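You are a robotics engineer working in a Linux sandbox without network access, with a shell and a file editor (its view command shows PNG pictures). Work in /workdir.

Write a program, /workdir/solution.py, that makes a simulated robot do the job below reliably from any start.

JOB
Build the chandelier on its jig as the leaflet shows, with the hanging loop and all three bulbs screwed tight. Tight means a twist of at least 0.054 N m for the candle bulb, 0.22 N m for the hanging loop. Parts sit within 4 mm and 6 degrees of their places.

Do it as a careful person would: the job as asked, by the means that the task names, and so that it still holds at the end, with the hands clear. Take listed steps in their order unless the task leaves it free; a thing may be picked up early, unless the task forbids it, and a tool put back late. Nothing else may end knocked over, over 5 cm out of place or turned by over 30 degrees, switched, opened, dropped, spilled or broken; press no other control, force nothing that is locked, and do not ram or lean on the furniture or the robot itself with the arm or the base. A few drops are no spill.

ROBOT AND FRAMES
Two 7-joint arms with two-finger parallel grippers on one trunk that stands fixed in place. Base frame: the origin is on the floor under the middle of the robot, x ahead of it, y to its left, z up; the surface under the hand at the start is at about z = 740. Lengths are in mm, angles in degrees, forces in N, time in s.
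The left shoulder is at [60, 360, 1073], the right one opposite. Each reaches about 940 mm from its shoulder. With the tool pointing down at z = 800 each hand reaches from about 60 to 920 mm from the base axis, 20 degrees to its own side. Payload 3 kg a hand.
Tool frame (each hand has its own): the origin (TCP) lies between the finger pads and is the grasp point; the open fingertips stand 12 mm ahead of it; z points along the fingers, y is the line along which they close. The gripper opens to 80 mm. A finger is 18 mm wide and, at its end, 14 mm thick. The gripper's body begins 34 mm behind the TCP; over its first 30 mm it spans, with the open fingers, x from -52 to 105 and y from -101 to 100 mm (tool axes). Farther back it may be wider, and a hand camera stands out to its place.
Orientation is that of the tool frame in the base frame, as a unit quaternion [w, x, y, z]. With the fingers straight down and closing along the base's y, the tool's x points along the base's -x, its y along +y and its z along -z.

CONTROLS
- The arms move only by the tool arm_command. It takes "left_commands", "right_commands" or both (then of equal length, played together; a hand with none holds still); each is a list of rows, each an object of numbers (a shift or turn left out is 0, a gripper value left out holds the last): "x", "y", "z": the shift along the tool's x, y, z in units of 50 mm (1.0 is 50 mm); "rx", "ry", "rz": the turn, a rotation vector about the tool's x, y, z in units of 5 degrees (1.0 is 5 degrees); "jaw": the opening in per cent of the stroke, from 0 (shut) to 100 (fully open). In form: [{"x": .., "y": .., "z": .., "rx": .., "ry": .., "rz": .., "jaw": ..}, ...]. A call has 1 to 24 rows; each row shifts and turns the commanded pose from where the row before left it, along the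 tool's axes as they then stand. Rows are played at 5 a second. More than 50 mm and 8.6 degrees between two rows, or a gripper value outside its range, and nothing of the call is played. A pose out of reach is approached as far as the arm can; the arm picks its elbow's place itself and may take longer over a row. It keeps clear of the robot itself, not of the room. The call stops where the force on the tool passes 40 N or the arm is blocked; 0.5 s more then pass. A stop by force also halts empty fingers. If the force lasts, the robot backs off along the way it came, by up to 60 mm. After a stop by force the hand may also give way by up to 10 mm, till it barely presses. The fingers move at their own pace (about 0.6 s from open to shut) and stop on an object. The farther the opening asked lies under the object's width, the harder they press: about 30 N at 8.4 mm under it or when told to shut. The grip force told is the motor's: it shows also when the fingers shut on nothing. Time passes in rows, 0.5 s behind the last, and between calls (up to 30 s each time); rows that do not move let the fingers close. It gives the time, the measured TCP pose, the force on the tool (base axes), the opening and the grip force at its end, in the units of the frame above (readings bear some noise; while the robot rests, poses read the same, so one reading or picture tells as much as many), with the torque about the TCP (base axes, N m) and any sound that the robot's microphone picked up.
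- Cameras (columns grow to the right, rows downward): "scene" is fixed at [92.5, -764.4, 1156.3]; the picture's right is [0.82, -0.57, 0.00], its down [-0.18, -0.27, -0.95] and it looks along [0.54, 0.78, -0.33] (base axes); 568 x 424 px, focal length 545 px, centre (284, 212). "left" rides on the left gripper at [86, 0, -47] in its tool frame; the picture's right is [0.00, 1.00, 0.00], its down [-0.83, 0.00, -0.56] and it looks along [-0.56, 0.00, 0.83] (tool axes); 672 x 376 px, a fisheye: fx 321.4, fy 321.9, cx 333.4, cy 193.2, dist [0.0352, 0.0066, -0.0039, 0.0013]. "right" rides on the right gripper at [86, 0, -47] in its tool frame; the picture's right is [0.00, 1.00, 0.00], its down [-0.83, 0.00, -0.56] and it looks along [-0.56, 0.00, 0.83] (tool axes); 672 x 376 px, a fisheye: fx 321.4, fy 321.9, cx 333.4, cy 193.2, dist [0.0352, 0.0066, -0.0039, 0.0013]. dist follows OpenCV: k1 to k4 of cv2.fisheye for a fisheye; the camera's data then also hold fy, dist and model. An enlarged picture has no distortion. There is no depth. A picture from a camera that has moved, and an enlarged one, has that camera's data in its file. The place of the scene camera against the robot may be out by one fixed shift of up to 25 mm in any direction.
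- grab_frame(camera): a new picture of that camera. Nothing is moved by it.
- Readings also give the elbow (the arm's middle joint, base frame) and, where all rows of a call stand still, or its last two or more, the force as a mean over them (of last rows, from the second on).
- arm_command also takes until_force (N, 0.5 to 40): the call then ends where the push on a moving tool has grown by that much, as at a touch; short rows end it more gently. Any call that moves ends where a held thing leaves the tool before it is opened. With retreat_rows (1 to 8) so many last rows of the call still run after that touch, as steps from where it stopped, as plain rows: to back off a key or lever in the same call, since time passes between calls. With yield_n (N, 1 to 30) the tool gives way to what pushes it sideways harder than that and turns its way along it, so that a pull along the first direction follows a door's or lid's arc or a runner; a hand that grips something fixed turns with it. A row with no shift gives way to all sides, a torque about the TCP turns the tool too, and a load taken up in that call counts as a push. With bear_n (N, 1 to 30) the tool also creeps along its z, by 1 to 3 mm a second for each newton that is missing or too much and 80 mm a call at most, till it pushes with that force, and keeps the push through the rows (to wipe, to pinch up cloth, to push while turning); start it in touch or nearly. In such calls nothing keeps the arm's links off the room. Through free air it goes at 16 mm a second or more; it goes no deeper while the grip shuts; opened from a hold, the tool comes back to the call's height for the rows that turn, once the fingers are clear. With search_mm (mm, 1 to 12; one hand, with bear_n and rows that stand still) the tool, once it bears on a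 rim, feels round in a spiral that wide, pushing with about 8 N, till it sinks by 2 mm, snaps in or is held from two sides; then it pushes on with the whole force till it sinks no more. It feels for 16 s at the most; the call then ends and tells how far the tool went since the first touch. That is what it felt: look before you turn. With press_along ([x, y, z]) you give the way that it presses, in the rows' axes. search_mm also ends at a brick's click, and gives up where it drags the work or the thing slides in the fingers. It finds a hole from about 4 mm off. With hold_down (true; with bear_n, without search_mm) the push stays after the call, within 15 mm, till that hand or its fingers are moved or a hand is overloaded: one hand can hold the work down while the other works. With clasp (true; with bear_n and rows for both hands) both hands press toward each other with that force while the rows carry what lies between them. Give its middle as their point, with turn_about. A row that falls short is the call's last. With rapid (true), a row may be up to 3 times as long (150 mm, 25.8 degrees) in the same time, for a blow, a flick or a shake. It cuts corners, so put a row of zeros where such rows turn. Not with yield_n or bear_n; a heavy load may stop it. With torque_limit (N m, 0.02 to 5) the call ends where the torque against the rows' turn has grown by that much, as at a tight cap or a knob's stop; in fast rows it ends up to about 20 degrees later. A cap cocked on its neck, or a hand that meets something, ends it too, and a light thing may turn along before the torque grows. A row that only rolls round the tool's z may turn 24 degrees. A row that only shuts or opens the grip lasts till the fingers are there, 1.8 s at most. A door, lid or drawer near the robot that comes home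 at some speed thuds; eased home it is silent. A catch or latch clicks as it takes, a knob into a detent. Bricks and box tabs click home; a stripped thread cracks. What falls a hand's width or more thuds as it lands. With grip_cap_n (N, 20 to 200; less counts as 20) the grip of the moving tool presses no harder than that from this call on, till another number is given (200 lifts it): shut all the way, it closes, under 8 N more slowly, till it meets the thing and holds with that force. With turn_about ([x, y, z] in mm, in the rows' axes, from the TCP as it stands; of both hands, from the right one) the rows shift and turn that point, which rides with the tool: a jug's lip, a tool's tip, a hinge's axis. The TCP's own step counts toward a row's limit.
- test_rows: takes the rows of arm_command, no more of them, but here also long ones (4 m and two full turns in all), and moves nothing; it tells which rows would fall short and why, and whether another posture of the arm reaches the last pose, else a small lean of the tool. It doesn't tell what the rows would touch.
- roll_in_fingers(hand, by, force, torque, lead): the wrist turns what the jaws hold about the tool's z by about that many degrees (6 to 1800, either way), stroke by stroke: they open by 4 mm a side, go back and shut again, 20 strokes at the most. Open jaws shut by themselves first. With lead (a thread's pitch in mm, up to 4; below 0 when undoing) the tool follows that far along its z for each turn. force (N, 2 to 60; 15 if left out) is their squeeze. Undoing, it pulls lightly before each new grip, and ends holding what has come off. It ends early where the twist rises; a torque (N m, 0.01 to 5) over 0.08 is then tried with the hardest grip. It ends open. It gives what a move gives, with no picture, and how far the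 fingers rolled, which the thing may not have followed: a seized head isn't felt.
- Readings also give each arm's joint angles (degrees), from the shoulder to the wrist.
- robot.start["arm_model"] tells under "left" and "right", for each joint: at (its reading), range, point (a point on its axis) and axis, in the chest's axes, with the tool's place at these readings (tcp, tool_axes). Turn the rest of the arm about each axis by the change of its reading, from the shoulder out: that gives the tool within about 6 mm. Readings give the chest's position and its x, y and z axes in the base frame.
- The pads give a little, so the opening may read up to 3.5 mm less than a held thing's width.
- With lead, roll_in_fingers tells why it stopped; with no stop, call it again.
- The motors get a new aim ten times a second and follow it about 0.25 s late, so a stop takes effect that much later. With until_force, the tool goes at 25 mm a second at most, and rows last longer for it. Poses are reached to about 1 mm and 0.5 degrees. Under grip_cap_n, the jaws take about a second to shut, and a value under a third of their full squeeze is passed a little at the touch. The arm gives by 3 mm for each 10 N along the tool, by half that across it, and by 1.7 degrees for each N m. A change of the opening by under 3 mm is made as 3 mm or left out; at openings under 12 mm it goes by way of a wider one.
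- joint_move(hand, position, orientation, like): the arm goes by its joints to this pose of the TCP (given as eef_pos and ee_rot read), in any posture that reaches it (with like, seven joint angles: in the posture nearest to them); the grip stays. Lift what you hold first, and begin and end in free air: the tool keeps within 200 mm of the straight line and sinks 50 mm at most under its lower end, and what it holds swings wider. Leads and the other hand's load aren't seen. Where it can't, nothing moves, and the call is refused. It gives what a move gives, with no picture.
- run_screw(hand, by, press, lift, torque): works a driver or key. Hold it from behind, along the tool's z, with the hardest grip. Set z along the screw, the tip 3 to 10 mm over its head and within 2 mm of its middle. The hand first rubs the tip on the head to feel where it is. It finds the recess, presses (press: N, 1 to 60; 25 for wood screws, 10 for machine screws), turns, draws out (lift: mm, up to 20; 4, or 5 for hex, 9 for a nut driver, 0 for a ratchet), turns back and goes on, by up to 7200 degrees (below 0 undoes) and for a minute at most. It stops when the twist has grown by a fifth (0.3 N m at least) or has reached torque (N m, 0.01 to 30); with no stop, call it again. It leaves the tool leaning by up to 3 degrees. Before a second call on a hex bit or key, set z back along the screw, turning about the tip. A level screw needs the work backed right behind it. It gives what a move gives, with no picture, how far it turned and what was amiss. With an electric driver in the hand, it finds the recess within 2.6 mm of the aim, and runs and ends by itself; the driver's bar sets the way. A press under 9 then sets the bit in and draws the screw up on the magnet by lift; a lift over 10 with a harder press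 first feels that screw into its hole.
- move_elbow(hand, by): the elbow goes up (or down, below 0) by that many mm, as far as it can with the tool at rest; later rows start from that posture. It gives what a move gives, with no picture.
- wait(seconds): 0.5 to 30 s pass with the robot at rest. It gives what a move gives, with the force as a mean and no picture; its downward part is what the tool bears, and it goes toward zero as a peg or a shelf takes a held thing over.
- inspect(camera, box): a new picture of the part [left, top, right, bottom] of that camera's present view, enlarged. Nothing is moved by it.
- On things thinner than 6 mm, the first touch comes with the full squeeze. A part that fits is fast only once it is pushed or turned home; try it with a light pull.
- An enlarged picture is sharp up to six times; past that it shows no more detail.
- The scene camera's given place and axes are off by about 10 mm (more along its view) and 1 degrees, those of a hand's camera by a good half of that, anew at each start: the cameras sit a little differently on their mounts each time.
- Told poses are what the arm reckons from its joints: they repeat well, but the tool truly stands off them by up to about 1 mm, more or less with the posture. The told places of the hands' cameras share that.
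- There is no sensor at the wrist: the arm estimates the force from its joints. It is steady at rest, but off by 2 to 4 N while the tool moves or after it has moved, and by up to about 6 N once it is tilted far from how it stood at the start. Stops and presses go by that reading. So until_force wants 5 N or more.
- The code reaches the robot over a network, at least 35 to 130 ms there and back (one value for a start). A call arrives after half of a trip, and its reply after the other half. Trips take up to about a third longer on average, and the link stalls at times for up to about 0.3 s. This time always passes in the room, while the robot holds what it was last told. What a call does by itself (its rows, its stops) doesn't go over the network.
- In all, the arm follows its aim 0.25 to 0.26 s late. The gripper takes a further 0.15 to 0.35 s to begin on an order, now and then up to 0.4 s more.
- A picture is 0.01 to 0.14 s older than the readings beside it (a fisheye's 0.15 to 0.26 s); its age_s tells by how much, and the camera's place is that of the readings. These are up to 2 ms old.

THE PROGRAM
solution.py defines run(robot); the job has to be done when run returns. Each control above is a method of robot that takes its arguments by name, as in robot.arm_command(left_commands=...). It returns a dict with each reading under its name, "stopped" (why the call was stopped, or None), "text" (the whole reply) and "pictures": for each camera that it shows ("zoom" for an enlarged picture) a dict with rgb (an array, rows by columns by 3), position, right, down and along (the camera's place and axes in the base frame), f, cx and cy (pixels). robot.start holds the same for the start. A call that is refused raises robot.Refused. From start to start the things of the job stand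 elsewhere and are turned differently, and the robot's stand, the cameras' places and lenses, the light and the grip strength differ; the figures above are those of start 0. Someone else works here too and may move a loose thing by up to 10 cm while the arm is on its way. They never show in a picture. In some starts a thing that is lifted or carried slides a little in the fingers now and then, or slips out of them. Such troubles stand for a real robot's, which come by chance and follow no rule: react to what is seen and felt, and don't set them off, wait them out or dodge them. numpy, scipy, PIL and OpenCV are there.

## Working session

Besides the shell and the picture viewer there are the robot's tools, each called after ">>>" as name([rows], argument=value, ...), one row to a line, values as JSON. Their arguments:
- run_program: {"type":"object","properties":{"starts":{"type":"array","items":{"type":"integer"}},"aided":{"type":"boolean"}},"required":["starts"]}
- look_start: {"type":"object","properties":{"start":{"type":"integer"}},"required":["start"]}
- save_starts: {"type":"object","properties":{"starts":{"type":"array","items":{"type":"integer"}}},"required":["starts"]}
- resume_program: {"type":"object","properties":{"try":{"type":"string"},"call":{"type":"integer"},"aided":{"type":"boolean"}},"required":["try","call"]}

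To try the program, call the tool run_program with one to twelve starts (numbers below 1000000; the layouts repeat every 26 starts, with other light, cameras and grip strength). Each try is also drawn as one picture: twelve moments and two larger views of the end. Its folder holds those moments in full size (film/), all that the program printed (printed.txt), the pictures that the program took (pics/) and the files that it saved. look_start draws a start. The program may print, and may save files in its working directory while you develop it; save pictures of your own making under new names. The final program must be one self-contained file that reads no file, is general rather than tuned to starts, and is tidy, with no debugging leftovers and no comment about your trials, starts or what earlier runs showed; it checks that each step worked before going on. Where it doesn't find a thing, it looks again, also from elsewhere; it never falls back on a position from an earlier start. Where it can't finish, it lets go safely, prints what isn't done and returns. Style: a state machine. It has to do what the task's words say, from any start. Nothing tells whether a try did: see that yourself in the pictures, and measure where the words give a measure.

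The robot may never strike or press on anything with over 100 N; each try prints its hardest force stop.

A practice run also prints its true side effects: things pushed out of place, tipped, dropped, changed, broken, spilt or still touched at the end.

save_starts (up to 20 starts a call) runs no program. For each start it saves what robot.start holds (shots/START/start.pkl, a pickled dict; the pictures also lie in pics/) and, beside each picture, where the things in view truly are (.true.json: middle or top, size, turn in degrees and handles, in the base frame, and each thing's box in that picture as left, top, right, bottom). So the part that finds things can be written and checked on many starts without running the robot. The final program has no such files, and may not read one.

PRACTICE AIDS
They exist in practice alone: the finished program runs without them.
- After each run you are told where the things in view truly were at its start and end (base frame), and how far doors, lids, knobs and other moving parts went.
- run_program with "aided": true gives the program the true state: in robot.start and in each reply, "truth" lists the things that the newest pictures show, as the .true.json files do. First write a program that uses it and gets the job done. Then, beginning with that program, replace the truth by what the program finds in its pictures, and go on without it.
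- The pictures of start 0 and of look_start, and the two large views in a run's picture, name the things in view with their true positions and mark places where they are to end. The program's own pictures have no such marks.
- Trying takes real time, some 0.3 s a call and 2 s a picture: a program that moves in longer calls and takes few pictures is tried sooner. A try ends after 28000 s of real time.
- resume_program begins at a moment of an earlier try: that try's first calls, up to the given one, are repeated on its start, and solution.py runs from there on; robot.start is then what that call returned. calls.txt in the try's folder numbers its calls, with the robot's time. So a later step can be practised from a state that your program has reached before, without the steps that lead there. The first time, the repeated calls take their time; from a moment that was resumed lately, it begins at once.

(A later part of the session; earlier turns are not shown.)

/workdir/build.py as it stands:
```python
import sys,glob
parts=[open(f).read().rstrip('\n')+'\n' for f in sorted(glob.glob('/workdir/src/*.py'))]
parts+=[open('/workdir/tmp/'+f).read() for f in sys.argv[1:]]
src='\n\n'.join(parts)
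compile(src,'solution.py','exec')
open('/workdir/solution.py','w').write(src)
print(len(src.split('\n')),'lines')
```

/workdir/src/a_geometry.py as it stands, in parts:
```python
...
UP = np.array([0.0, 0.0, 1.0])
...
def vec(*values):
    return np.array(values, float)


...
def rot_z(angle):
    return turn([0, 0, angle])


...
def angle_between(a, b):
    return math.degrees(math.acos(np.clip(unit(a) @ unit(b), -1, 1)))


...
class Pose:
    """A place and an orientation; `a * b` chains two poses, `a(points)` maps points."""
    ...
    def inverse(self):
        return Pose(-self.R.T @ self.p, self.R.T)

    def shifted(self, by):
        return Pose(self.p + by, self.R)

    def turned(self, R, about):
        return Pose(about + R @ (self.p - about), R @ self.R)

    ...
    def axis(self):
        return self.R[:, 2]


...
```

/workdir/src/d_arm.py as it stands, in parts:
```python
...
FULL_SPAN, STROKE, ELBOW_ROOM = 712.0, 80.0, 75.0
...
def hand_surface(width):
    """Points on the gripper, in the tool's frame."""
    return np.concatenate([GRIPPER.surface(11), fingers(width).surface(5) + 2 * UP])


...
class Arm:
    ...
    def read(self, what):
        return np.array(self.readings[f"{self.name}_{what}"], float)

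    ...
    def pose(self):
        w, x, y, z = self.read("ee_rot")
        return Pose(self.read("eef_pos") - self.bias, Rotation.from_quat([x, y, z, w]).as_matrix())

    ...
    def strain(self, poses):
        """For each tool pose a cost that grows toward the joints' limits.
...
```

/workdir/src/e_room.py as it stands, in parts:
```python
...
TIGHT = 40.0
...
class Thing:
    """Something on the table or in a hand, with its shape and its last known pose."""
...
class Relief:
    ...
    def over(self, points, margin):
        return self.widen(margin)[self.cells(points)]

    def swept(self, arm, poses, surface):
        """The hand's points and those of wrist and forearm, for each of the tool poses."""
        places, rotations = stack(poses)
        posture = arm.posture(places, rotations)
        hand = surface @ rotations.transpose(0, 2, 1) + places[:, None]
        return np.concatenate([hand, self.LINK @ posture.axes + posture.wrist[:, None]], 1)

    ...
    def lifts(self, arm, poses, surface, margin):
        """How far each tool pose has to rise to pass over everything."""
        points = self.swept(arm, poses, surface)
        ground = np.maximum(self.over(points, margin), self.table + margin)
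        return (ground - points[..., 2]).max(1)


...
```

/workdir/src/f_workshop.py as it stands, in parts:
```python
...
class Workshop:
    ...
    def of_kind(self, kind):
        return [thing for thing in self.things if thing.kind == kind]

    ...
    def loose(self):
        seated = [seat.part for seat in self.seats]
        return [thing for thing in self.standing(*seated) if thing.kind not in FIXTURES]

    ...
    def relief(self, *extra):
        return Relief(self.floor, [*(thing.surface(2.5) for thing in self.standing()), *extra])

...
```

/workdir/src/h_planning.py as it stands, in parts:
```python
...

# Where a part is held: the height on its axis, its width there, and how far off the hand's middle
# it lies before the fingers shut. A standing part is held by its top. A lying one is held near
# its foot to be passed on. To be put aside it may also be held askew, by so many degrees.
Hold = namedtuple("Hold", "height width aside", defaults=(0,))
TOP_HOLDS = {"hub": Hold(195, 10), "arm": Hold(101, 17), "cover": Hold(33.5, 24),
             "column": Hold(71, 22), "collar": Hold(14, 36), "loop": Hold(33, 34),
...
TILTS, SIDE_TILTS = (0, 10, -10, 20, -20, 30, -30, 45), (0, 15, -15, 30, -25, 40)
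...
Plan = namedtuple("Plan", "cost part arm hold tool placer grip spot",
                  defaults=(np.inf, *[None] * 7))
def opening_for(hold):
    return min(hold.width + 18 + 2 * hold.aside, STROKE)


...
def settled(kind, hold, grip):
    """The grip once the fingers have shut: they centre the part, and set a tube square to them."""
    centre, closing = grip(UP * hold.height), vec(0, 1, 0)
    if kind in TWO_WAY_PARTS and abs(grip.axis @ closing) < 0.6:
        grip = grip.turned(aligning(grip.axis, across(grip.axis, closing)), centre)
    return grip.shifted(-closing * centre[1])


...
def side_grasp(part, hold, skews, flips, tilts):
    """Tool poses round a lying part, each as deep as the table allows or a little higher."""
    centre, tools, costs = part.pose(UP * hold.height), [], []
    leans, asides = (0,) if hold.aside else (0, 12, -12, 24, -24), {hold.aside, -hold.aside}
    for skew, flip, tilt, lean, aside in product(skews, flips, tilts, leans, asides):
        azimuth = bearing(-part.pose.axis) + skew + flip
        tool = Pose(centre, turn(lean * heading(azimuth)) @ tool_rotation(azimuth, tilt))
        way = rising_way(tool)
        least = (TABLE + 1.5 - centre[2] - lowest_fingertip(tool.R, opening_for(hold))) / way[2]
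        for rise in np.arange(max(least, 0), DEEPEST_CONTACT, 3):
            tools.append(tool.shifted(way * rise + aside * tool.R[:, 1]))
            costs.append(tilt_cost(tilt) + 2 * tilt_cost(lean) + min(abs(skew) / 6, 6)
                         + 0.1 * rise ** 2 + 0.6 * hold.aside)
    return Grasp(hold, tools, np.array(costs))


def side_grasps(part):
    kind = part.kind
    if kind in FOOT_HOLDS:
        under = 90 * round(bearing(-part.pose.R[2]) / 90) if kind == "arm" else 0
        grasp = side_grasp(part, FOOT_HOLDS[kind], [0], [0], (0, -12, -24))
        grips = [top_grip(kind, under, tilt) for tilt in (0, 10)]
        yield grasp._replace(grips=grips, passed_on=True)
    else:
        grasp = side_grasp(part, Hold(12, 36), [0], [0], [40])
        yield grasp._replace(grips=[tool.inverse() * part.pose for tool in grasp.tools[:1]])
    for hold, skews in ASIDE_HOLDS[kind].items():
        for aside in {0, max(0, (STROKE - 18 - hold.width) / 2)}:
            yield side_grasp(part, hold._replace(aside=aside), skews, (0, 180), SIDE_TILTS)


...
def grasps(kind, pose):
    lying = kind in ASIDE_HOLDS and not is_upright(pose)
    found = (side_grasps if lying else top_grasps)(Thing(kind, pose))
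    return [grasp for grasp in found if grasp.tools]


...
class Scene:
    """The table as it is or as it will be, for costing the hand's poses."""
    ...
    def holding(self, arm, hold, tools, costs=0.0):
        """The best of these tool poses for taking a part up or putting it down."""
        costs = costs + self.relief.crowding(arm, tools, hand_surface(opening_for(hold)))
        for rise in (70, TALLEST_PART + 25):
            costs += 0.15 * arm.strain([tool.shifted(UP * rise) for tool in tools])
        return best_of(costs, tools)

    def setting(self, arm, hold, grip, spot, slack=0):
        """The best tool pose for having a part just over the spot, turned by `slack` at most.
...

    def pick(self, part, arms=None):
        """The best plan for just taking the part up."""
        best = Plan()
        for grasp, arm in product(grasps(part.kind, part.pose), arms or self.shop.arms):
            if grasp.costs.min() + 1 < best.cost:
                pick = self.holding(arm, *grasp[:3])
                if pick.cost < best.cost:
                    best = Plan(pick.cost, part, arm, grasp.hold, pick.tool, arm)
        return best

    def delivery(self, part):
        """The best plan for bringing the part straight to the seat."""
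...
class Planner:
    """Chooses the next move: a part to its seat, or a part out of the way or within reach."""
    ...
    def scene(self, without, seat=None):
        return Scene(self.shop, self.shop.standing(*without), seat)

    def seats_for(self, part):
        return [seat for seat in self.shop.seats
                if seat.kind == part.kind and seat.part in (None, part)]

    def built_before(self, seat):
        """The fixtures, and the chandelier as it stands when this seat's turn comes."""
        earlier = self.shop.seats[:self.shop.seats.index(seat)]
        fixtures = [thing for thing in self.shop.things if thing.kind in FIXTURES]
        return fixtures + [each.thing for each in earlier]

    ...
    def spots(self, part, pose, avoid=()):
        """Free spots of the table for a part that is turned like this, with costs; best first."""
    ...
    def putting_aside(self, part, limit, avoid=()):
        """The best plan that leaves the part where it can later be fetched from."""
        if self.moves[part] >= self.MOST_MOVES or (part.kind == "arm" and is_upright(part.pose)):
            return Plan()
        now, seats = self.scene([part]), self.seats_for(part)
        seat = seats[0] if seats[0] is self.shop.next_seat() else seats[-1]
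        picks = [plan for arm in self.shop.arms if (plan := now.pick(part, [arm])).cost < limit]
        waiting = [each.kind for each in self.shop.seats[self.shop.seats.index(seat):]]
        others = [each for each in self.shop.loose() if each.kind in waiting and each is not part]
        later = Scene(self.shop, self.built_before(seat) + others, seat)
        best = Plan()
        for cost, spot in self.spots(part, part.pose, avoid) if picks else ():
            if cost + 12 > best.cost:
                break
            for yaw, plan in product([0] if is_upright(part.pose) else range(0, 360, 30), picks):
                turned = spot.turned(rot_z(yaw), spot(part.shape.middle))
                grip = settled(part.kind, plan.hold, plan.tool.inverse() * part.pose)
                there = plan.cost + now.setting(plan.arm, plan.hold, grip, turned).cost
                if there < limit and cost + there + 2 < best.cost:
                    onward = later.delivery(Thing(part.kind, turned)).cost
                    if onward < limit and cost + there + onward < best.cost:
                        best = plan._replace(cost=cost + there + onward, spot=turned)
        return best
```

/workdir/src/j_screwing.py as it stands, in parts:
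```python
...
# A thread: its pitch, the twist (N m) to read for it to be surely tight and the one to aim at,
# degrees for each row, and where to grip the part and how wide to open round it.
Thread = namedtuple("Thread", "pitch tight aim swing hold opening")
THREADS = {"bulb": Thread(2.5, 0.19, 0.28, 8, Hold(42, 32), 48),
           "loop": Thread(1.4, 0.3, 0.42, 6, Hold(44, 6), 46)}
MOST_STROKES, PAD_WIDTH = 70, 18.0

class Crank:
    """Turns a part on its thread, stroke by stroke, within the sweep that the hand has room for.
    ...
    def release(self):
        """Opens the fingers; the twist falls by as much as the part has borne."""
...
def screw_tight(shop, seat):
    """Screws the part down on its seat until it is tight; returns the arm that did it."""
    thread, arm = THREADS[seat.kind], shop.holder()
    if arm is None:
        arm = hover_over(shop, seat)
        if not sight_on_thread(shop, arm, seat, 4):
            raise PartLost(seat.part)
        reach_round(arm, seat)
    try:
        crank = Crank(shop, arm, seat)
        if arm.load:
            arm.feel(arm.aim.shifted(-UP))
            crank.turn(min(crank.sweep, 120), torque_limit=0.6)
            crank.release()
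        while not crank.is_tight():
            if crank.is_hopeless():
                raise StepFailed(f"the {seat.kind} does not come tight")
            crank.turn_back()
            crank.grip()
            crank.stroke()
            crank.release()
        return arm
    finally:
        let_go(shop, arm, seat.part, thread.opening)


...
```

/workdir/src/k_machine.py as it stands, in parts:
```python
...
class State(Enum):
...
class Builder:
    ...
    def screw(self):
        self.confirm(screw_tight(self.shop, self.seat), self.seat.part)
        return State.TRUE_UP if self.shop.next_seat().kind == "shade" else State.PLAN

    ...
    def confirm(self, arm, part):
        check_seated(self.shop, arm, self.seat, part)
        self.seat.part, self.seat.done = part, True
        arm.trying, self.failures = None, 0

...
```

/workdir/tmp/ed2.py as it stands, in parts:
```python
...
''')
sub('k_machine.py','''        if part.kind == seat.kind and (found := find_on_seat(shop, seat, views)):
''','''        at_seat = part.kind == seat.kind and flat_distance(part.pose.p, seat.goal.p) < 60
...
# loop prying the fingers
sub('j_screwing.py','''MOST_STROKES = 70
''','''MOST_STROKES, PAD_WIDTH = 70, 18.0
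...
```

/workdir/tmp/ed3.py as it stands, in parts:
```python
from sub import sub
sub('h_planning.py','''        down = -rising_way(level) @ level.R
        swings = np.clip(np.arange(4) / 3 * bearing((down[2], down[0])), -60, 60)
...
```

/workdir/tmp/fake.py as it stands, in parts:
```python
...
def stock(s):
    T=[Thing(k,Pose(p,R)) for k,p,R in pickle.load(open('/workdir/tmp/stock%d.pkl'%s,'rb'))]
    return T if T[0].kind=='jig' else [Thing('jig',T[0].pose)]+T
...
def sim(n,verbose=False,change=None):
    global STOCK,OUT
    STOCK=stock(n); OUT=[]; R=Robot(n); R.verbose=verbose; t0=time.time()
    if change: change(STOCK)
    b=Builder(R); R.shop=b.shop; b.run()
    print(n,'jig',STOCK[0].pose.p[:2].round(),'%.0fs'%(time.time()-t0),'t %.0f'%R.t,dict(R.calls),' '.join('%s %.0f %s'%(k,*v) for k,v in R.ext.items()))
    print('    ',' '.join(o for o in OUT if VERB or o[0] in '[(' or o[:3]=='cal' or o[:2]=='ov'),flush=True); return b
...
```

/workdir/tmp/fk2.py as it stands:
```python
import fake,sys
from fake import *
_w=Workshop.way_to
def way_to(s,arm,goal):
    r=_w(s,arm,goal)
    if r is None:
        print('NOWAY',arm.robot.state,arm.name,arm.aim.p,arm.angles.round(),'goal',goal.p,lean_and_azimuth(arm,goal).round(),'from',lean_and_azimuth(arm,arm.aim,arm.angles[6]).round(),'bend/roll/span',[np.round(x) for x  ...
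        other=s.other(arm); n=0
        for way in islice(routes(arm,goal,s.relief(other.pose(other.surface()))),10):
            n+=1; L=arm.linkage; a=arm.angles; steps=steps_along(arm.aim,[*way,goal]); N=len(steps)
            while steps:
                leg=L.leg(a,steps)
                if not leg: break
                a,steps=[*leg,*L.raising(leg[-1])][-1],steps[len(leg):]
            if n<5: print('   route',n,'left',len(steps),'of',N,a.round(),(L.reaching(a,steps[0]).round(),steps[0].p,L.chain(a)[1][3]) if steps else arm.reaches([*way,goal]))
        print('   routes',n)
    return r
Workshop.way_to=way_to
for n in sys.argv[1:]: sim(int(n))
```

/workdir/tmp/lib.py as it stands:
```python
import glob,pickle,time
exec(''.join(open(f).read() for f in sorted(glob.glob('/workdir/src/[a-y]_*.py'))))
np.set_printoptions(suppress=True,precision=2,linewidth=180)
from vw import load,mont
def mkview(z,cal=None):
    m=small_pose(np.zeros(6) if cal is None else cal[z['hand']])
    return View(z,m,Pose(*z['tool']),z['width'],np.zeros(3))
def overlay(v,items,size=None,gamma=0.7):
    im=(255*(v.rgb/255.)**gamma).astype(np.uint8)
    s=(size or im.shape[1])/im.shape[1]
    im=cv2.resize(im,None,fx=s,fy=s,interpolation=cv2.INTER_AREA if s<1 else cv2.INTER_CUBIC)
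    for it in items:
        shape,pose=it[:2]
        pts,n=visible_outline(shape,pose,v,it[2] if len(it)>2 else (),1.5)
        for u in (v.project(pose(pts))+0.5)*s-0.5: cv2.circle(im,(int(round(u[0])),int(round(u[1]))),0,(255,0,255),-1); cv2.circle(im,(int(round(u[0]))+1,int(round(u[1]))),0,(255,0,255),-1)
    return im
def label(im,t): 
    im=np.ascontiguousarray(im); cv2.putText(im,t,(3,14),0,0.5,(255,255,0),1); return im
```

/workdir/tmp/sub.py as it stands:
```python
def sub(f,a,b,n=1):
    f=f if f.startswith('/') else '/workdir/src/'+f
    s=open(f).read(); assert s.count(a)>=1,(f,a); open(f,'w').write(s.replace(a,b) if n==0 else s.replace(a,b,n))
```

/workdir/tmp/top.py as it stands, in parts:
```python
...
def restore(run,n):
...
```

```bash
cd /workdir/tmp; python3 - <<'EOF'
from sub import sub
sub('h_planning.py','''# Where a part is held: the height on its axis, its width there, and how far off the hand's middle
# it lies before the fingers shut. A standing part is held by its top. A lying one is held near
# its foot to be passed on. To be put aside it may also be held askew, by so many degrees.
Hold = namedtuple("Hold", "height width aside", defaults=(0,))
''','''# Where a part is held: the height on its axis and its width there; before the fingers shut, how
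# far off the hand's middle it lies and how near the nearer finger is. A standing part is held by
# its top. A lying one is held near its foot to be passed on. To be put aside it may also be held
# askew, by so many degrees.
Hold = namedtuple("Hold", "height width aside gap", defaults=(0, 9))
''')
sub('h_planning.py','hold.width + 18 + 2 * hold.aside','hold.width + 2 * (hold.gap + hold.aside)')
sub('h_planning.py','''+ 0.1 * rise ** 2 + 0.6 * hold.aside)''','''+ 0.1 * rise ** 2 + 0.6 * hold.aside + 2 * (9 - hold.gap))''')
sub('h_planning.py','''        for aside in {0, max(0, (STROKE - 18 - hold.width) / 2)}:
            yield side_grasp(part, hold._replace(aside=aside), skews, (0, 180), SIDE_TILTS)
''','''        widest = hold._replace(aside=max(0, (STROKE - 18 - hold.width) / 2))
        for variant in dict.fromkeys((hold, widest, hold._replace(gap=4))):
            yield side_grasp(part, variant, skews, (0, 180), SIDE_TILTS)
''')
EOF
cat > t21.py <<'EOF'
from top import *
s=restore('044_88',306); P=Planner(s); part=s.of_kind('loop')[0]; p0=part.pose
now=P.scene([part])
rng=np.random.default_rng(0)
for i in range(12):
    part.pose=(p0*Pose(R=rot_z(rng.normal()*10))).shifted(vec(*rng.normal(size=2)*1.2,0)).turned(rot_z(rng.normal()*4),p0.p); t=time.time()
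    plan=now.pick(part,[s.arms[0]]); print(plan.hold,'%.0f'%plan.cost,plan.tool and plan.tool.axis, '%.0f'%P.putting_aside(part,120).cost,'%.0fs'%(time.time()-t))
EOF
python3 t21.py
```

```text
Hold(height=24, width=51, aside=5.5, gap=9) 56 [ 0.26 -0.02 -0.97] 160 9s
Hold(height=24, width=51, aside=0, gap=9) 16 [ 0.  0. -1.] 48 5s
Hold(height=24, width=51, aside=0, gap=9) 57 [ 0.26 -0.02 -0.97] inf 7s
Hold(height=24, width=51, aside=0, gap=9) 57 [ 0.26 -0.03 -0.97] 114 4s
Hold(height=24, width=51, aside=0, gap=9) 51 [ 0.  0. -1.] 83 4s
Hold(height=24, width=51, aside=0, gap=9) 16 [ 0.  0. -1.] 85 7s
Hold(height=24, width=51, aside=0, gap=9) 57 [ 0.26  0.03 -0.97] inf 7s
Hold(height=24, width=51, aside=5.5, gap=9) 56 [ 0.26 -0.02 -0.97] inf 7s
Hold(height=24, width=51, aside=0, gap=9) 22 [ 0.26 -0.01 -0.97] 112 10s
Hold(height=24, width=51, aside=0, gap=9) 57 [ 0.26  0.01 -0.97] 122 7s
Hold(height=24, width=51, aside=0, gap=9) 16 [ 0.  0. -1.] 57 5s
None inf None inf 0s
```

```bash
cd /workdir/tmp; cat > t21.py <<'EOF'
from top import *
s=restore('044_88',306); P=Planner(s); part=s.of_kind('loop')[0]; p0=part.pose
now=P.scene([part]); arm=s.arms[0]
for g in grasps(part.kind,part.pose):
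    if g.hold.height<10:
        surf=hand_surface(opening_for(g.hold))
        st=arm.strain(g.tools); lf=now.relief.lifts(arm,g.tools,surf,2.5)
        ok=np.isfinite(st)&(st<100); i=np.argmin(np.where(ok,lf,99)); pts=now.relief.swept(arm,[g.tools[i]],surf)[0]; j=np.argmax(now.relief.over(pts,2.5)-pts[:,2])
        print(g.hold,len(g.tools),ok.sum(),'least lift %.1f'%lf[i],g.tools[i].p,g.tools[i].axis,pts[j],now.relief.over(pts,2.5)[j],'%.0f'%now.holding(arm,*g[:3]).cost)
EOF
python3 t21.py
```

```text
Hold(height=7, width=26, aside=0, gap=9) 11 0 least lift 11.0 [800.01  64.63 753.5 ] [ 0.  0. -1.] [763.08  58.15 741.5 ] 752.5 inf
Hold(height=7, width=26, aside=0, gap=9) 36 11 least lift 5.3 [800.01  64.63 761.55] [ 0.11 -0.23 -0.97] [777.17  61.23 747.24] 752.5 inf
Hold(height=7, width=26, aside=18.0, gap=9) 64 23 least lift 5.0 [783.86  56.68 759.5 ] [ 0.  0. -1.] [752.62  29.59 747.5 ] 752.5 inf
Hold(height=7, width=26, aside=0, gap=4) 44 13 least lift 1.3 [801.67  65.45 761.69] [-0.07 -0.32 -0.94] [776.88  61.09 752.2 ] 752.5 inf
Hold(height=2, width=26, aside=0, gap=9) 150 41 least lift 3.6 [803.64  61.38 762.73] [ 0.   -0.33 -0.94] [722.28 145.49 778.88] 782.5 1053
Hold(height=2, width=26, aside=18.0, gap=9) 228 79 least lift 1.5 [786.03  52.28 762.96] [ 0.  0. -1.] [754.78  25.19 750.96] 752.5 inf
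Hold(height=2, width=26, aside=0, gap=4) 198 60 least lift 1.5 [803.99  60.69 762.76] [-0.05 -0.53 -0.85] [775.11  56.57 752.93] 752.5 70
```

```bash
cd /workdir/runs; grep -H "PLAN" 03[5-9]*/dev.txt 04*/dev.txt | grep -v " seat " | sed 's/.*PLAN \([a-z]*\).*Hold(height=\([0-9.]*\), width=\([0-9]*\).*/\1 \2 \3/' | sort | uniq -c; grep -H "height=24" 0*/dev.txt | cut -c1-170
```

```text
      4 bulb 32 64
      5 bulb 41 35
     18 bulb 42 32
      4 bulb 6 11
      1 column 60 22
      4 column 71 22
      1 cover 33.5 24
     18 cup 15 60
     10 hub 195 10
      5 loop 24 51
      1 loop 33 34
     13 loop 7 26
     34 shade 96 54
      1 sleeve 12 25
      5 sleeve 39 25
     18 sleeve 42 25
038_start42/dev.txt:   PLAN loop [ 735.7 -289.6  755.4] right az 175 tilt 0 Hold(height=24, width=51) right [512.8 205.4 756.8] 21.1
039_start52/dev.txt:   PLAN loop [469.3 205.7 756.1] right az -41 tilt 15 Hold(height=24, width=51) right [375.2 241.6 756.8] 24.9
039_start56/dev.txt:   PLAN loop [519.2 -42.4 756.2] left az 71 tilt 0 Hold(height=24, width=51) left [416.2 225.8 756.8] 16.9
043_start26/dev.txt:   PLAN loop [469.5 205.3 756.6] right az -41 tilt 15 Hold(height=24, width=51, aside=0) right [382.8 243.8 756.8] 24.8
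043_start26/dev.txt:   PLAN loop [472.1 207.6 756.3] right az -41 tilt 15 Hold(height=24, width=51, aside=0) right [375.2 241.5 756.8] 25.0
```

```bash
cd /workdir/tmp; python3 - <<'EOF'
from sub import sub
sub('h_planning.py','''    def pick(self, part, arms=None):
        """The best plan for just taking the part up."""
        best = Plan()
        for grasp, arm in product(grasps(part.kind, part.pose), arms or self.shop.arms):
            if grasp.costs.min() + 1 < best.cost:
''','''    def pick(self, part, arms=None, height=None):
        """The best plan for just taking the part up, anywhere or at this height on its axis."""
        best = Plan()
        for grasp, arm in product(grasps(part.kind, part.pose), arms or self.shop.arms):
            if grasp.costs.min() + 1 < best.cost and height in (None, grasp.hold.height):
''')
sub('h_planning.py','''        picks = [plan for arm in self.shop.arms if (plan := now.pick(part, [arm])).cost < limit]
''','''        heights = {grasp.hold.height for grasp in grasps(part.kind, part.pose)}
        picks = [now.pick(part, [arm], height)
                 for arm, height in product(self.shop.arms, heights if limit > TIGHT else [None])]
        picks = sorted((plan for plan in picks if plan.cost < limit), key=cost_of)[:3]
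''')
EOF
cat > t21.py <<'EOF'
from top import *
s=restore('044_88',306); P=Planner(s); part=s.of_kind('loop')[0]; p0=part.pose
now=P.scene([part])
rng=np.random.default_rng(0)
for i in range(12):
    part.pose=(p0*Pose(R=rot_z(rng.normal()*10))).shifted(vec(*rng.normal(size=2)*1.2,0)).turned(rot_z(rng.normal()*4),p0.p); t=time.time()
    plan=P.putting_aside(part,120); print(plan.hold,'%.0f'%plan.cost,plan.tool and plan.tool.axis,plan.spot and plan.spot.p,'%.0fs'%(time.time()-t))
EOF
python3 t21.py
```

```text
Hold(height=2, width=26, aside=0, gap=4) 125 [-0.08 -0.46 -0.89] [757.02 -36.78 756.78] 14s
Hold(height=24, width=51, aside=0, gap=9) 48 [ 0.  0. -1.] [ 559.22 -160.38  756.78] 8s
None inf None None 7s
Hold(height=2, width=26, aside=0, gap=4) 97 [-0.08 -0.53 -0.85] [742.59 -57.35 756.78] 10s
Hold(height=24, width=51, aside=0, gap=9) 83 [ 0.  0. -1.] [ 559.22 -160.54  756.78] 9s
Hold(height=24, width=51, aside=0, gap=9) 85 [ 0.  0. -1.] [ 559.24 -159.38  756.78] 13s
None inf None None 16s
Hold(height=2, width=26, aside=0, gap=4) 106 [-0.06 -0.53 -0.85] [743.39 -56.99 756.78] 13s
Hold(height=24, width=51, aside=0, gap=9) 112 [ 0.26 -0.01 -0.97] [820.94 259.83 756.78] 19s
Hold(height=24, width=51, aside=0, gap=9) 122 [ 0.26  0.01 -0.97] [734.23 -36.29 756.78] 14s
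Hold(height=24, width=51, aside=0, gap=9) 57 [ 0.  0. -1.] [734.22 -35.1  756.78] 8s
None inf None None 0s
```

```bash
cd /workdir/tmp; cat > t21.py <<'EOF'
from top import *
s=restore('044_88',306); P=Planner(s); part=s.of_kind('loop')[0]; p0=part.pose
now=P.scene([part])
rng=np.random.default_rng(0)
for i in range(3):
    part.pose=(p0*Pose(R=rot_z(rng.normal()*10))).shifted(vec(*rng.normal(size=2)*1.2,0)).turned(rot_z(rng.normal()*4),p0.p); t=time.time()
plan=now.pick(part,[s.arms[0]]); grip=settled(part.kind,plan.hold,plan.tool.inverse()*part.pose)
seat=P.seats_for(part)[-1]
waiting = [each.kind for each in s.seats[s.seats.index(seat):]]
others = [each for each in s.loose() if each.kind in waiting and each is not part]
later=Scene(s,P.built_before(seat)+others,seat)
sp=P.spots(part,part.pose); print(len(sp),s.area)
for cost,spot in sp[::6]:
    r=[]
    for y in range(0,360,30):
        t=spot.turned(rot_z(y),spot(part.shape.middle)); c=now.setting(plan.arm,plan.hold,grip,t).cost
        if c<200: r.append('%d:%.0f/%.0f'%(y,c,later.delivery(Thing('loop',t)).cost))
    if r: print(spot.p[:2].round(),r)
EOF
python3 t21.py | cut -c1-200
```

```text
75 [[ 533.14  913.65]
 [-260.38  447.02]]
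[819. -32.] ['300:46/inf', '330:33/inf']
```

```bash
cd /workdir/tmp; python3 - <<'EOF'
from sub import sub
sub('h_planning.py','''                    onward = later.delivery(Thing(part.kind, turned)).cost
''','''                    moved = Thing(part.kind, turned)
                    onward = later.delivery(moved).cost
                    if onward >= limit > TIGHT:
                        onward = 2 * TIGHT + later.pick(moved).cost
''')
sub('h_planning.py','''        """The best plan that leaves the part where it can later be fetched from."""
''','''        """The best plan that leaves the part where it can later be fetched, or moved on, from."""
''')
EOF
cat > t21.py <<'EOF'
from top import *
s=restore('044_88',306); P=Planner(s); part=s.of_kind('loop')[0]; p0=part.pose
now=P.scene([part])
rng=np.random.default_rng(0)
for i in range(12):
    part.pose=(p0*Pose(R=rot_z(rng.normal()*10))).shifted(vec(*rng.normal(size=2)*1.2,0)).turned(rot_z(rng.normal()*4),p0.p); t=time.time()
    if i in(2,6):
        plan=P.putting_aside(part,120); print(plan.hold,'%.0f'%plan.cost,plan.tool and plan.tool.axis,plan.spot and plan.spot.p,'%.0fs'%(time.time()-t))
EOF
python3 t21.py; (timeout 570 python3 fk2.py $(seq 0 2 24) 2>&1 | grep -v "^[0-9]* jig\|is built" | cut -c24-260) > o1.txt & (timeout 540 python3 fk2.py $(seq 1 2 25) 2>&1 | grep -v "^[0-9]* jig\|is built"| cut -c24-260) > o2.txt; wait; cat o1.txt o2.txt
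```

```text
Hold(height=24, width=51, aside=0, gap=9) 173 [ 0.26 -0.02 -0.97] [769.89 -55.3  756.78] 12s
Hold(height=2, width=26, aside=0, gap=4) 199 [ 0.03 -0.53 -0.85] [881.85 236.51 756.78] 19s
5 (loopR0:12) (shadeR0:10)
5 (shadeR0:13) (bulbR19:51) (loopR15:24)
5 (loopR12:17) (sleeveL0:11) (sleeveL10:13) (bulbR12:14)
5 (loopR19:22) (shadeR0:8) (bulbR15:18)
5 (cupL10:9) (cupL20:23) (bulbL0:27) (shadeR0:9) (bulbR0:15)
5 (cupL0:18) (hubL0:15) (shadeL45:26) (bulbL30:39) (loopL32:58) [recover 449 SCREW loop: there is no room to turn the loop] (shadeR0:12)
5 (bulbR0:23) (sleeveR0:10) (loopL0:21) (shadeL30:11) (bulbL0:18)
5 (cupL20:13) (bulbR15:12)
5 (shadeR10:14) (hubR0:11) (cupR10:20) (bulbR0:20) (sleeveL0:18) (shadeR45:23) (loopR0:20) (bulbR19:35)
5 (loopR0:10) (bulbL24:29) (shadeR0:12)
5 (bulbR15:14) (sleeveR0:11) (shadeR0:10) (bulbL0:13)
5 (cupR0:9) (bulbR0:16) (shadeR10:13) (shadeR0:12)
5 (cupR10:11) (shadeL20:13)
5 (bulbL0:19) (bulbR15:24)
5 (coverR0:23) (sleeveL10:11) (bulbL27:30) (shadeR20:11)
5 (coverR0:21) (shadeR0:6) (bulbR15:14)
5 (cupR20:15) (columnR10:12) (loopR12:21)
5 (shadeR0:11) (cupR10:20) (loopL19:46) (bulbL12:28) (bulbR0:23) (shadeL30:13)
5 (cupR10:15) (sleeveR0:13) (shadeR0:14)
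5 (bulbL30:25) (bulbR40:22)
5 (cupL20:18) (bulbR0:20) (shadeR0:16) (sleeveR20:17) (bulbL15:22)
5 (coverL10:22) (bulbR12:30) (bulbR0:11)
5 (cupR10:14) (shadeR10:8) (bulbR15:23)
5 (loopR12:10) (shadeR0:11)
5 (cupR0:13) (sleeveR20:15) (sleeveR20:15) (shadeL0:12) (loopR0:24) (shadeR0:7)
```

```bash
cd /workdir/tmp; cat > fk5.py <<'EOF'
exec(open('fake.py').read().split("if __name__=='__main__'")[0])
_i=Crank.__init__
def init(s,shop,arm,seat):
    _i(s,shop,arm,seat); OUT.append('[%s %s sweep %d tilt %.0f]'%(seat.kind,arm.name[0],s.sweep,angle_between(arm.aim.axis,-UP)))
Crank.__init__=init
Crank.is_tight=lambda s:len(s.firm)>=8
for n in sys.argv[1:]: sim(int(n))
EOF
(timeout 570 python3 fk5.py 10 16 24 2>&1 | grep -v "is built" | cut -d'{' -f1| cut -c1-500) > o1.txt & (timeout 540 python3 fk5.py 21 9 5 2>&1 | grep -v "is built"| cut -d'{' -f1| cut -c1-500) > o2.txt; wait; cat o1.txt o2.txt; python3 - <<'EOF'
from top import *
print([(s,stock(s)[0].pose.p[:2].round(-1).astype(int).tolist()) for s in range(26)])
EOF
```

```text
10 jig [710. 100.] 44s t 1571 
     calr7 ov5 call7 ov5 (cupL0:18) (hubL0:15) (shadeL45:26) (bulbL30:39) (loopL32:58) [loop r sweep 80 tilt 10] [recover 449 SCREW loop: there is no room to turn the loop] [loop l sweep 260 tilt 0] [bulb l sweep 70 tilt 10] [bulb r sweep 20 tilt 10] (shadeR0:12) [bulb l sweep 140 tilt 10]
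16 jig [660. -50.] 64s t 1651 
     calr7 ov5 call7 ov5 (shadeR10:14) (hubR0:11) (cupR10:20) (bulbR0:20) (sleeveL0:18) (shadeR45:23) (loopR0:20) [loop l sweep 280 tilt 10] (bulbR19:35) [bulb r sweep 100 tilt 0] [bulb l sweep 140 tilt 0] [bulb l sweep 120 tilt 0]
24 jig [611. -99.] 31s t 1415 
     calr7 ov5 call7 ov5 (cupR10:11) (shadeL20:13) [loop r sweep 260 tilt 0] [bulb l sweep 60 tilt 10] [bulb l sweep 120 tilt 10] [bulb l sweep 100 tilt 10]
21 jig [ 459. -150.] 30s t 1454 
     calr7 ov5 call7 ov5 (loopR12:10) [loop l sweep 270 tilt 10] [bulb l sweep 210 tilt 0] [bulb l sweep 150 tilt 10] (shadeR0:11) [bulb l sweep 110 tilt 10]
9 jig [609. 100.] 55s t 1639 
     calr7 ov5 call7 ov5 (shadeR0:11) (cupR10:20) (loopL19:46) (bulbL12:28) (bulbR0:23) [loop r sweep 280 tilt 10] [bulb l sweep 190 tilt 0] [bulb l sweep 110 tilt 10] (shadeL30:13) [bulb l sweep 130 tilt 10]
5 jig [660.   0.] 39s t 1472 
     calr7 ov5 call7 ov5 (coverR0:21) [loop r sweep 270 tilt 10] [bulb l sweep 70 tilt 10] [bulb l sweep 110 tilt 10] (shadeR0:6) (bulbR15:14) [bulb l sweep 150 tilt 10]
[(0, [560, 50]), (1, [510, -100]), (2, [560, -50]), (3, [660, 50]), (4, [610, 50]), (5, [660, 0]), (6, [610, 0]), (7, [510, -100]), (8, [610, 100]), (9, [610, 100]), (10, [710, 100]), (11, [510, -100]), (12, [510, -50]), (13, [510, 0]), (14, [560, -50]), (15, [660, -50]), (16, [660, -50]), (17, [560, 0]), (18, [610, -50]), (19, [560, 50]), (20, [560, 0]), (21, [460, -150]), (22, [560, 100]), (23, [610, 0]), (24, [610, -100]), (25, [560, -50])]
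```

```bash
cd /workdir/tmp; python3 - <<'EOF'
from sub import sub
sub('j_screwing.py','''# degrees for each row, and where to grip the part and how wide to open round it.
Thread = namedtuple("Thread", "pitch tight aim swing hold opening")
THREADS = {"bulb": Thread(2.5, 0.19, 0.28, 8, Hold(42, 32), 48),
           "loop": Thread(1.4, 0.3, 0.42, 6, Hold(44, 6), 46)}
''','''# degrees for each row and for a fair stroke, where to grip the part and how wide to open round it.
Thread = namedtuple("Thread", "pitch tight aim swing fair hold opening")
THREADS = {"bulb": Thread(2.5, 0.19, 0.28, 8, 60, Hold(42, 32), 48),
           "loop": Thread(1.4, 0.3, 0.42, 6, 200, Hold(44, 6), 46)}
''')
sub('j_screwing.py','''    """Screws the part down on its seat until it is tight; returns the arm that did it."""
''','''    """Screws the part down on its seat until it is tight; returns the arm that did it.

    If the hand that has brought the part is cramped, it only starts it, and None is returned.
    """
''')
sub('j_screwing.py','''            crank.release()
        while not''','''            crank.release()
            if crank.sweep < thread.fair:
                return None
        while not''')
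sub('k_machine.py','''        self.confirm(screw_tight(self.shop, self.seat), self.seat.part)
''','''        arm = screw_tight(self.shop, self.seat)
        if arm is None:
            return State.SCREW
        self.confirm(arm, self.seat.part)
''')
EOF
(timeout 570 python3 fk5.py 10 3 15 8 2>&1 | grep -v "is built" | cut -d'{' -f1| cut -c1-500) > o1.txt & (timeout 540 python3 fk5.py 1 7 11 18 22 2>&1 | grep -v "is built"| cut -d'{' -f1| cut -c1-500) > o2.txt; wait; cat o1.txt o2.txt
```

```text
10 jig [710. 100.] 46s t 1639 
     calr7 ov5 call7 ov5 (cupL0:18) (hubL0:15) (shadeL45:26) (bulbL30:39) (loopL32:58) [loop r sweep 80 tilt 10] [loop l sweep 260 tilt 0] [bulb l sweep 70 tilt 10] [bulb r sweep 20 tilt 10] [bulb l sweep 120 tilt 0] (shadeR0:12) [bulb l sweep 140 tilt 10]
3 jig [660.  52.] 38s t 1469 
     calr7 ov5 call7 ov5 (coverR0:23) (sleeveL10:11) (bulbL27:30) [loop l sweep 270 tilt 0] [bulb l sweep 90 tilt 10] [bulb r sweep 270 tilt 0] (shadeR20:11) [bulb l sweep 120 tilt 0]
15 jig [659. -49.] 55s t 1505 
     calr7 ov5 call7 ov5 (cupL20:18) (bulbR0:20) (shadeR0:16) (sleeveR20:17) [loop r sweep 280 tilt 10] (bulbL15:22) [bulb r sweep 190 tilt 0] [bulb l sweep 130 tilt 10] [bulb l sweep 110 tilt 0]
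8 jig [609. 100.] 57s t 1407 
     calr7 ov5 call7 ov5 (cupL10:9) (cupL20:23) (bulbL0:27) [loop l sweep 270 tilt 10] [bulb r sweep 70 tilt 10] (shadeR0:9) [bulb l sweep 130 tilt 10] (bulbR0:15) [bulb l sweep 120 tilt 0]
1 jig [ 510. -100.] 36s t 1428 
     calr7 ov5 call7 ov5 (bulbL0:19) (bulbR15:24) [loop r sweep 270 tilt 0] [bulb r sweep 170 tilt 0] [bulb l sweep 150 tilt 10] [bulb l sweep 100 tilt 10]
7 jig [ 510. -100.] 33s t 1415 
     calr7 ov5 call7 ov5 (cupR20:15) (columnR10:12) (loopR12:21) [loop r sweep 270 tilt 0] [bulb l sweep 70 tilt 0] [bulb l sweep 150 tilt 10] [bulb l sweep 110 tilt 0]
11 jig [511. -98.] 34s t 1552 
     calr7 ov5 call7 ov5 (cupR10:15) (sleeveR0:13) (shadeR0:14) [loop l sweep 270 tilt 10] [bulb l sweep 210 tilt 0] [bulb l sweep 100 tilt 10] [bulb r sweep 280 tilt 0]
18 jig [611. -50.] 56s t 1473 
     calr7 ov5 call7 ov5 (loopR0:10) (bulbL24:29) (shadeR0:12) [loop l sweep 270 tilt 10] [bulb r sweep 170 tilt 0] [bulb l sweep 150 tilt 10] [bulb l sweep 120 tilt 0]
22 jig [561. 101.] 38s t 1491 
     calr7 ov5 call7 ov5 (cupR0:9) (bulbR0:16) (shadeR10:13) (shadeR0:12) [loop r sweep 280 tilt 10] [bulb l sweep 190 tilt 0] [bulb l sweep 150 tilt 10] [bulb l sweep 100 tilt 10]
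```

```bash
cd /workdir && python3 build.py && cd tmp && python3 lint.py x | grep -v "unused local"; cd /workdir; wc -l src/*.py; python3 build.py dev.py full.py; ls
```

```text
2804 lines
unused finish
unused give_up
unused put_aside
unused recover
unused screw
   134 src/a_geometry.py
   225 src/b_shapes.py
   283 src/c_vision.py
   300 src/d_arm.py
   124 src/e_room.py
   199 src/f_workshop.py
   146 src/g_calibration.py
   214 src/g_survey.py
    90 src/g_tumble.py
   364 src/h_planning.py
   299 src/i_handling.py
   191 src/j_screwing.py
   214 src/k_machine.py
  2783 total
2903 lines
build.py
pics
runs
shots
solution.py
src
start0
tmp
```

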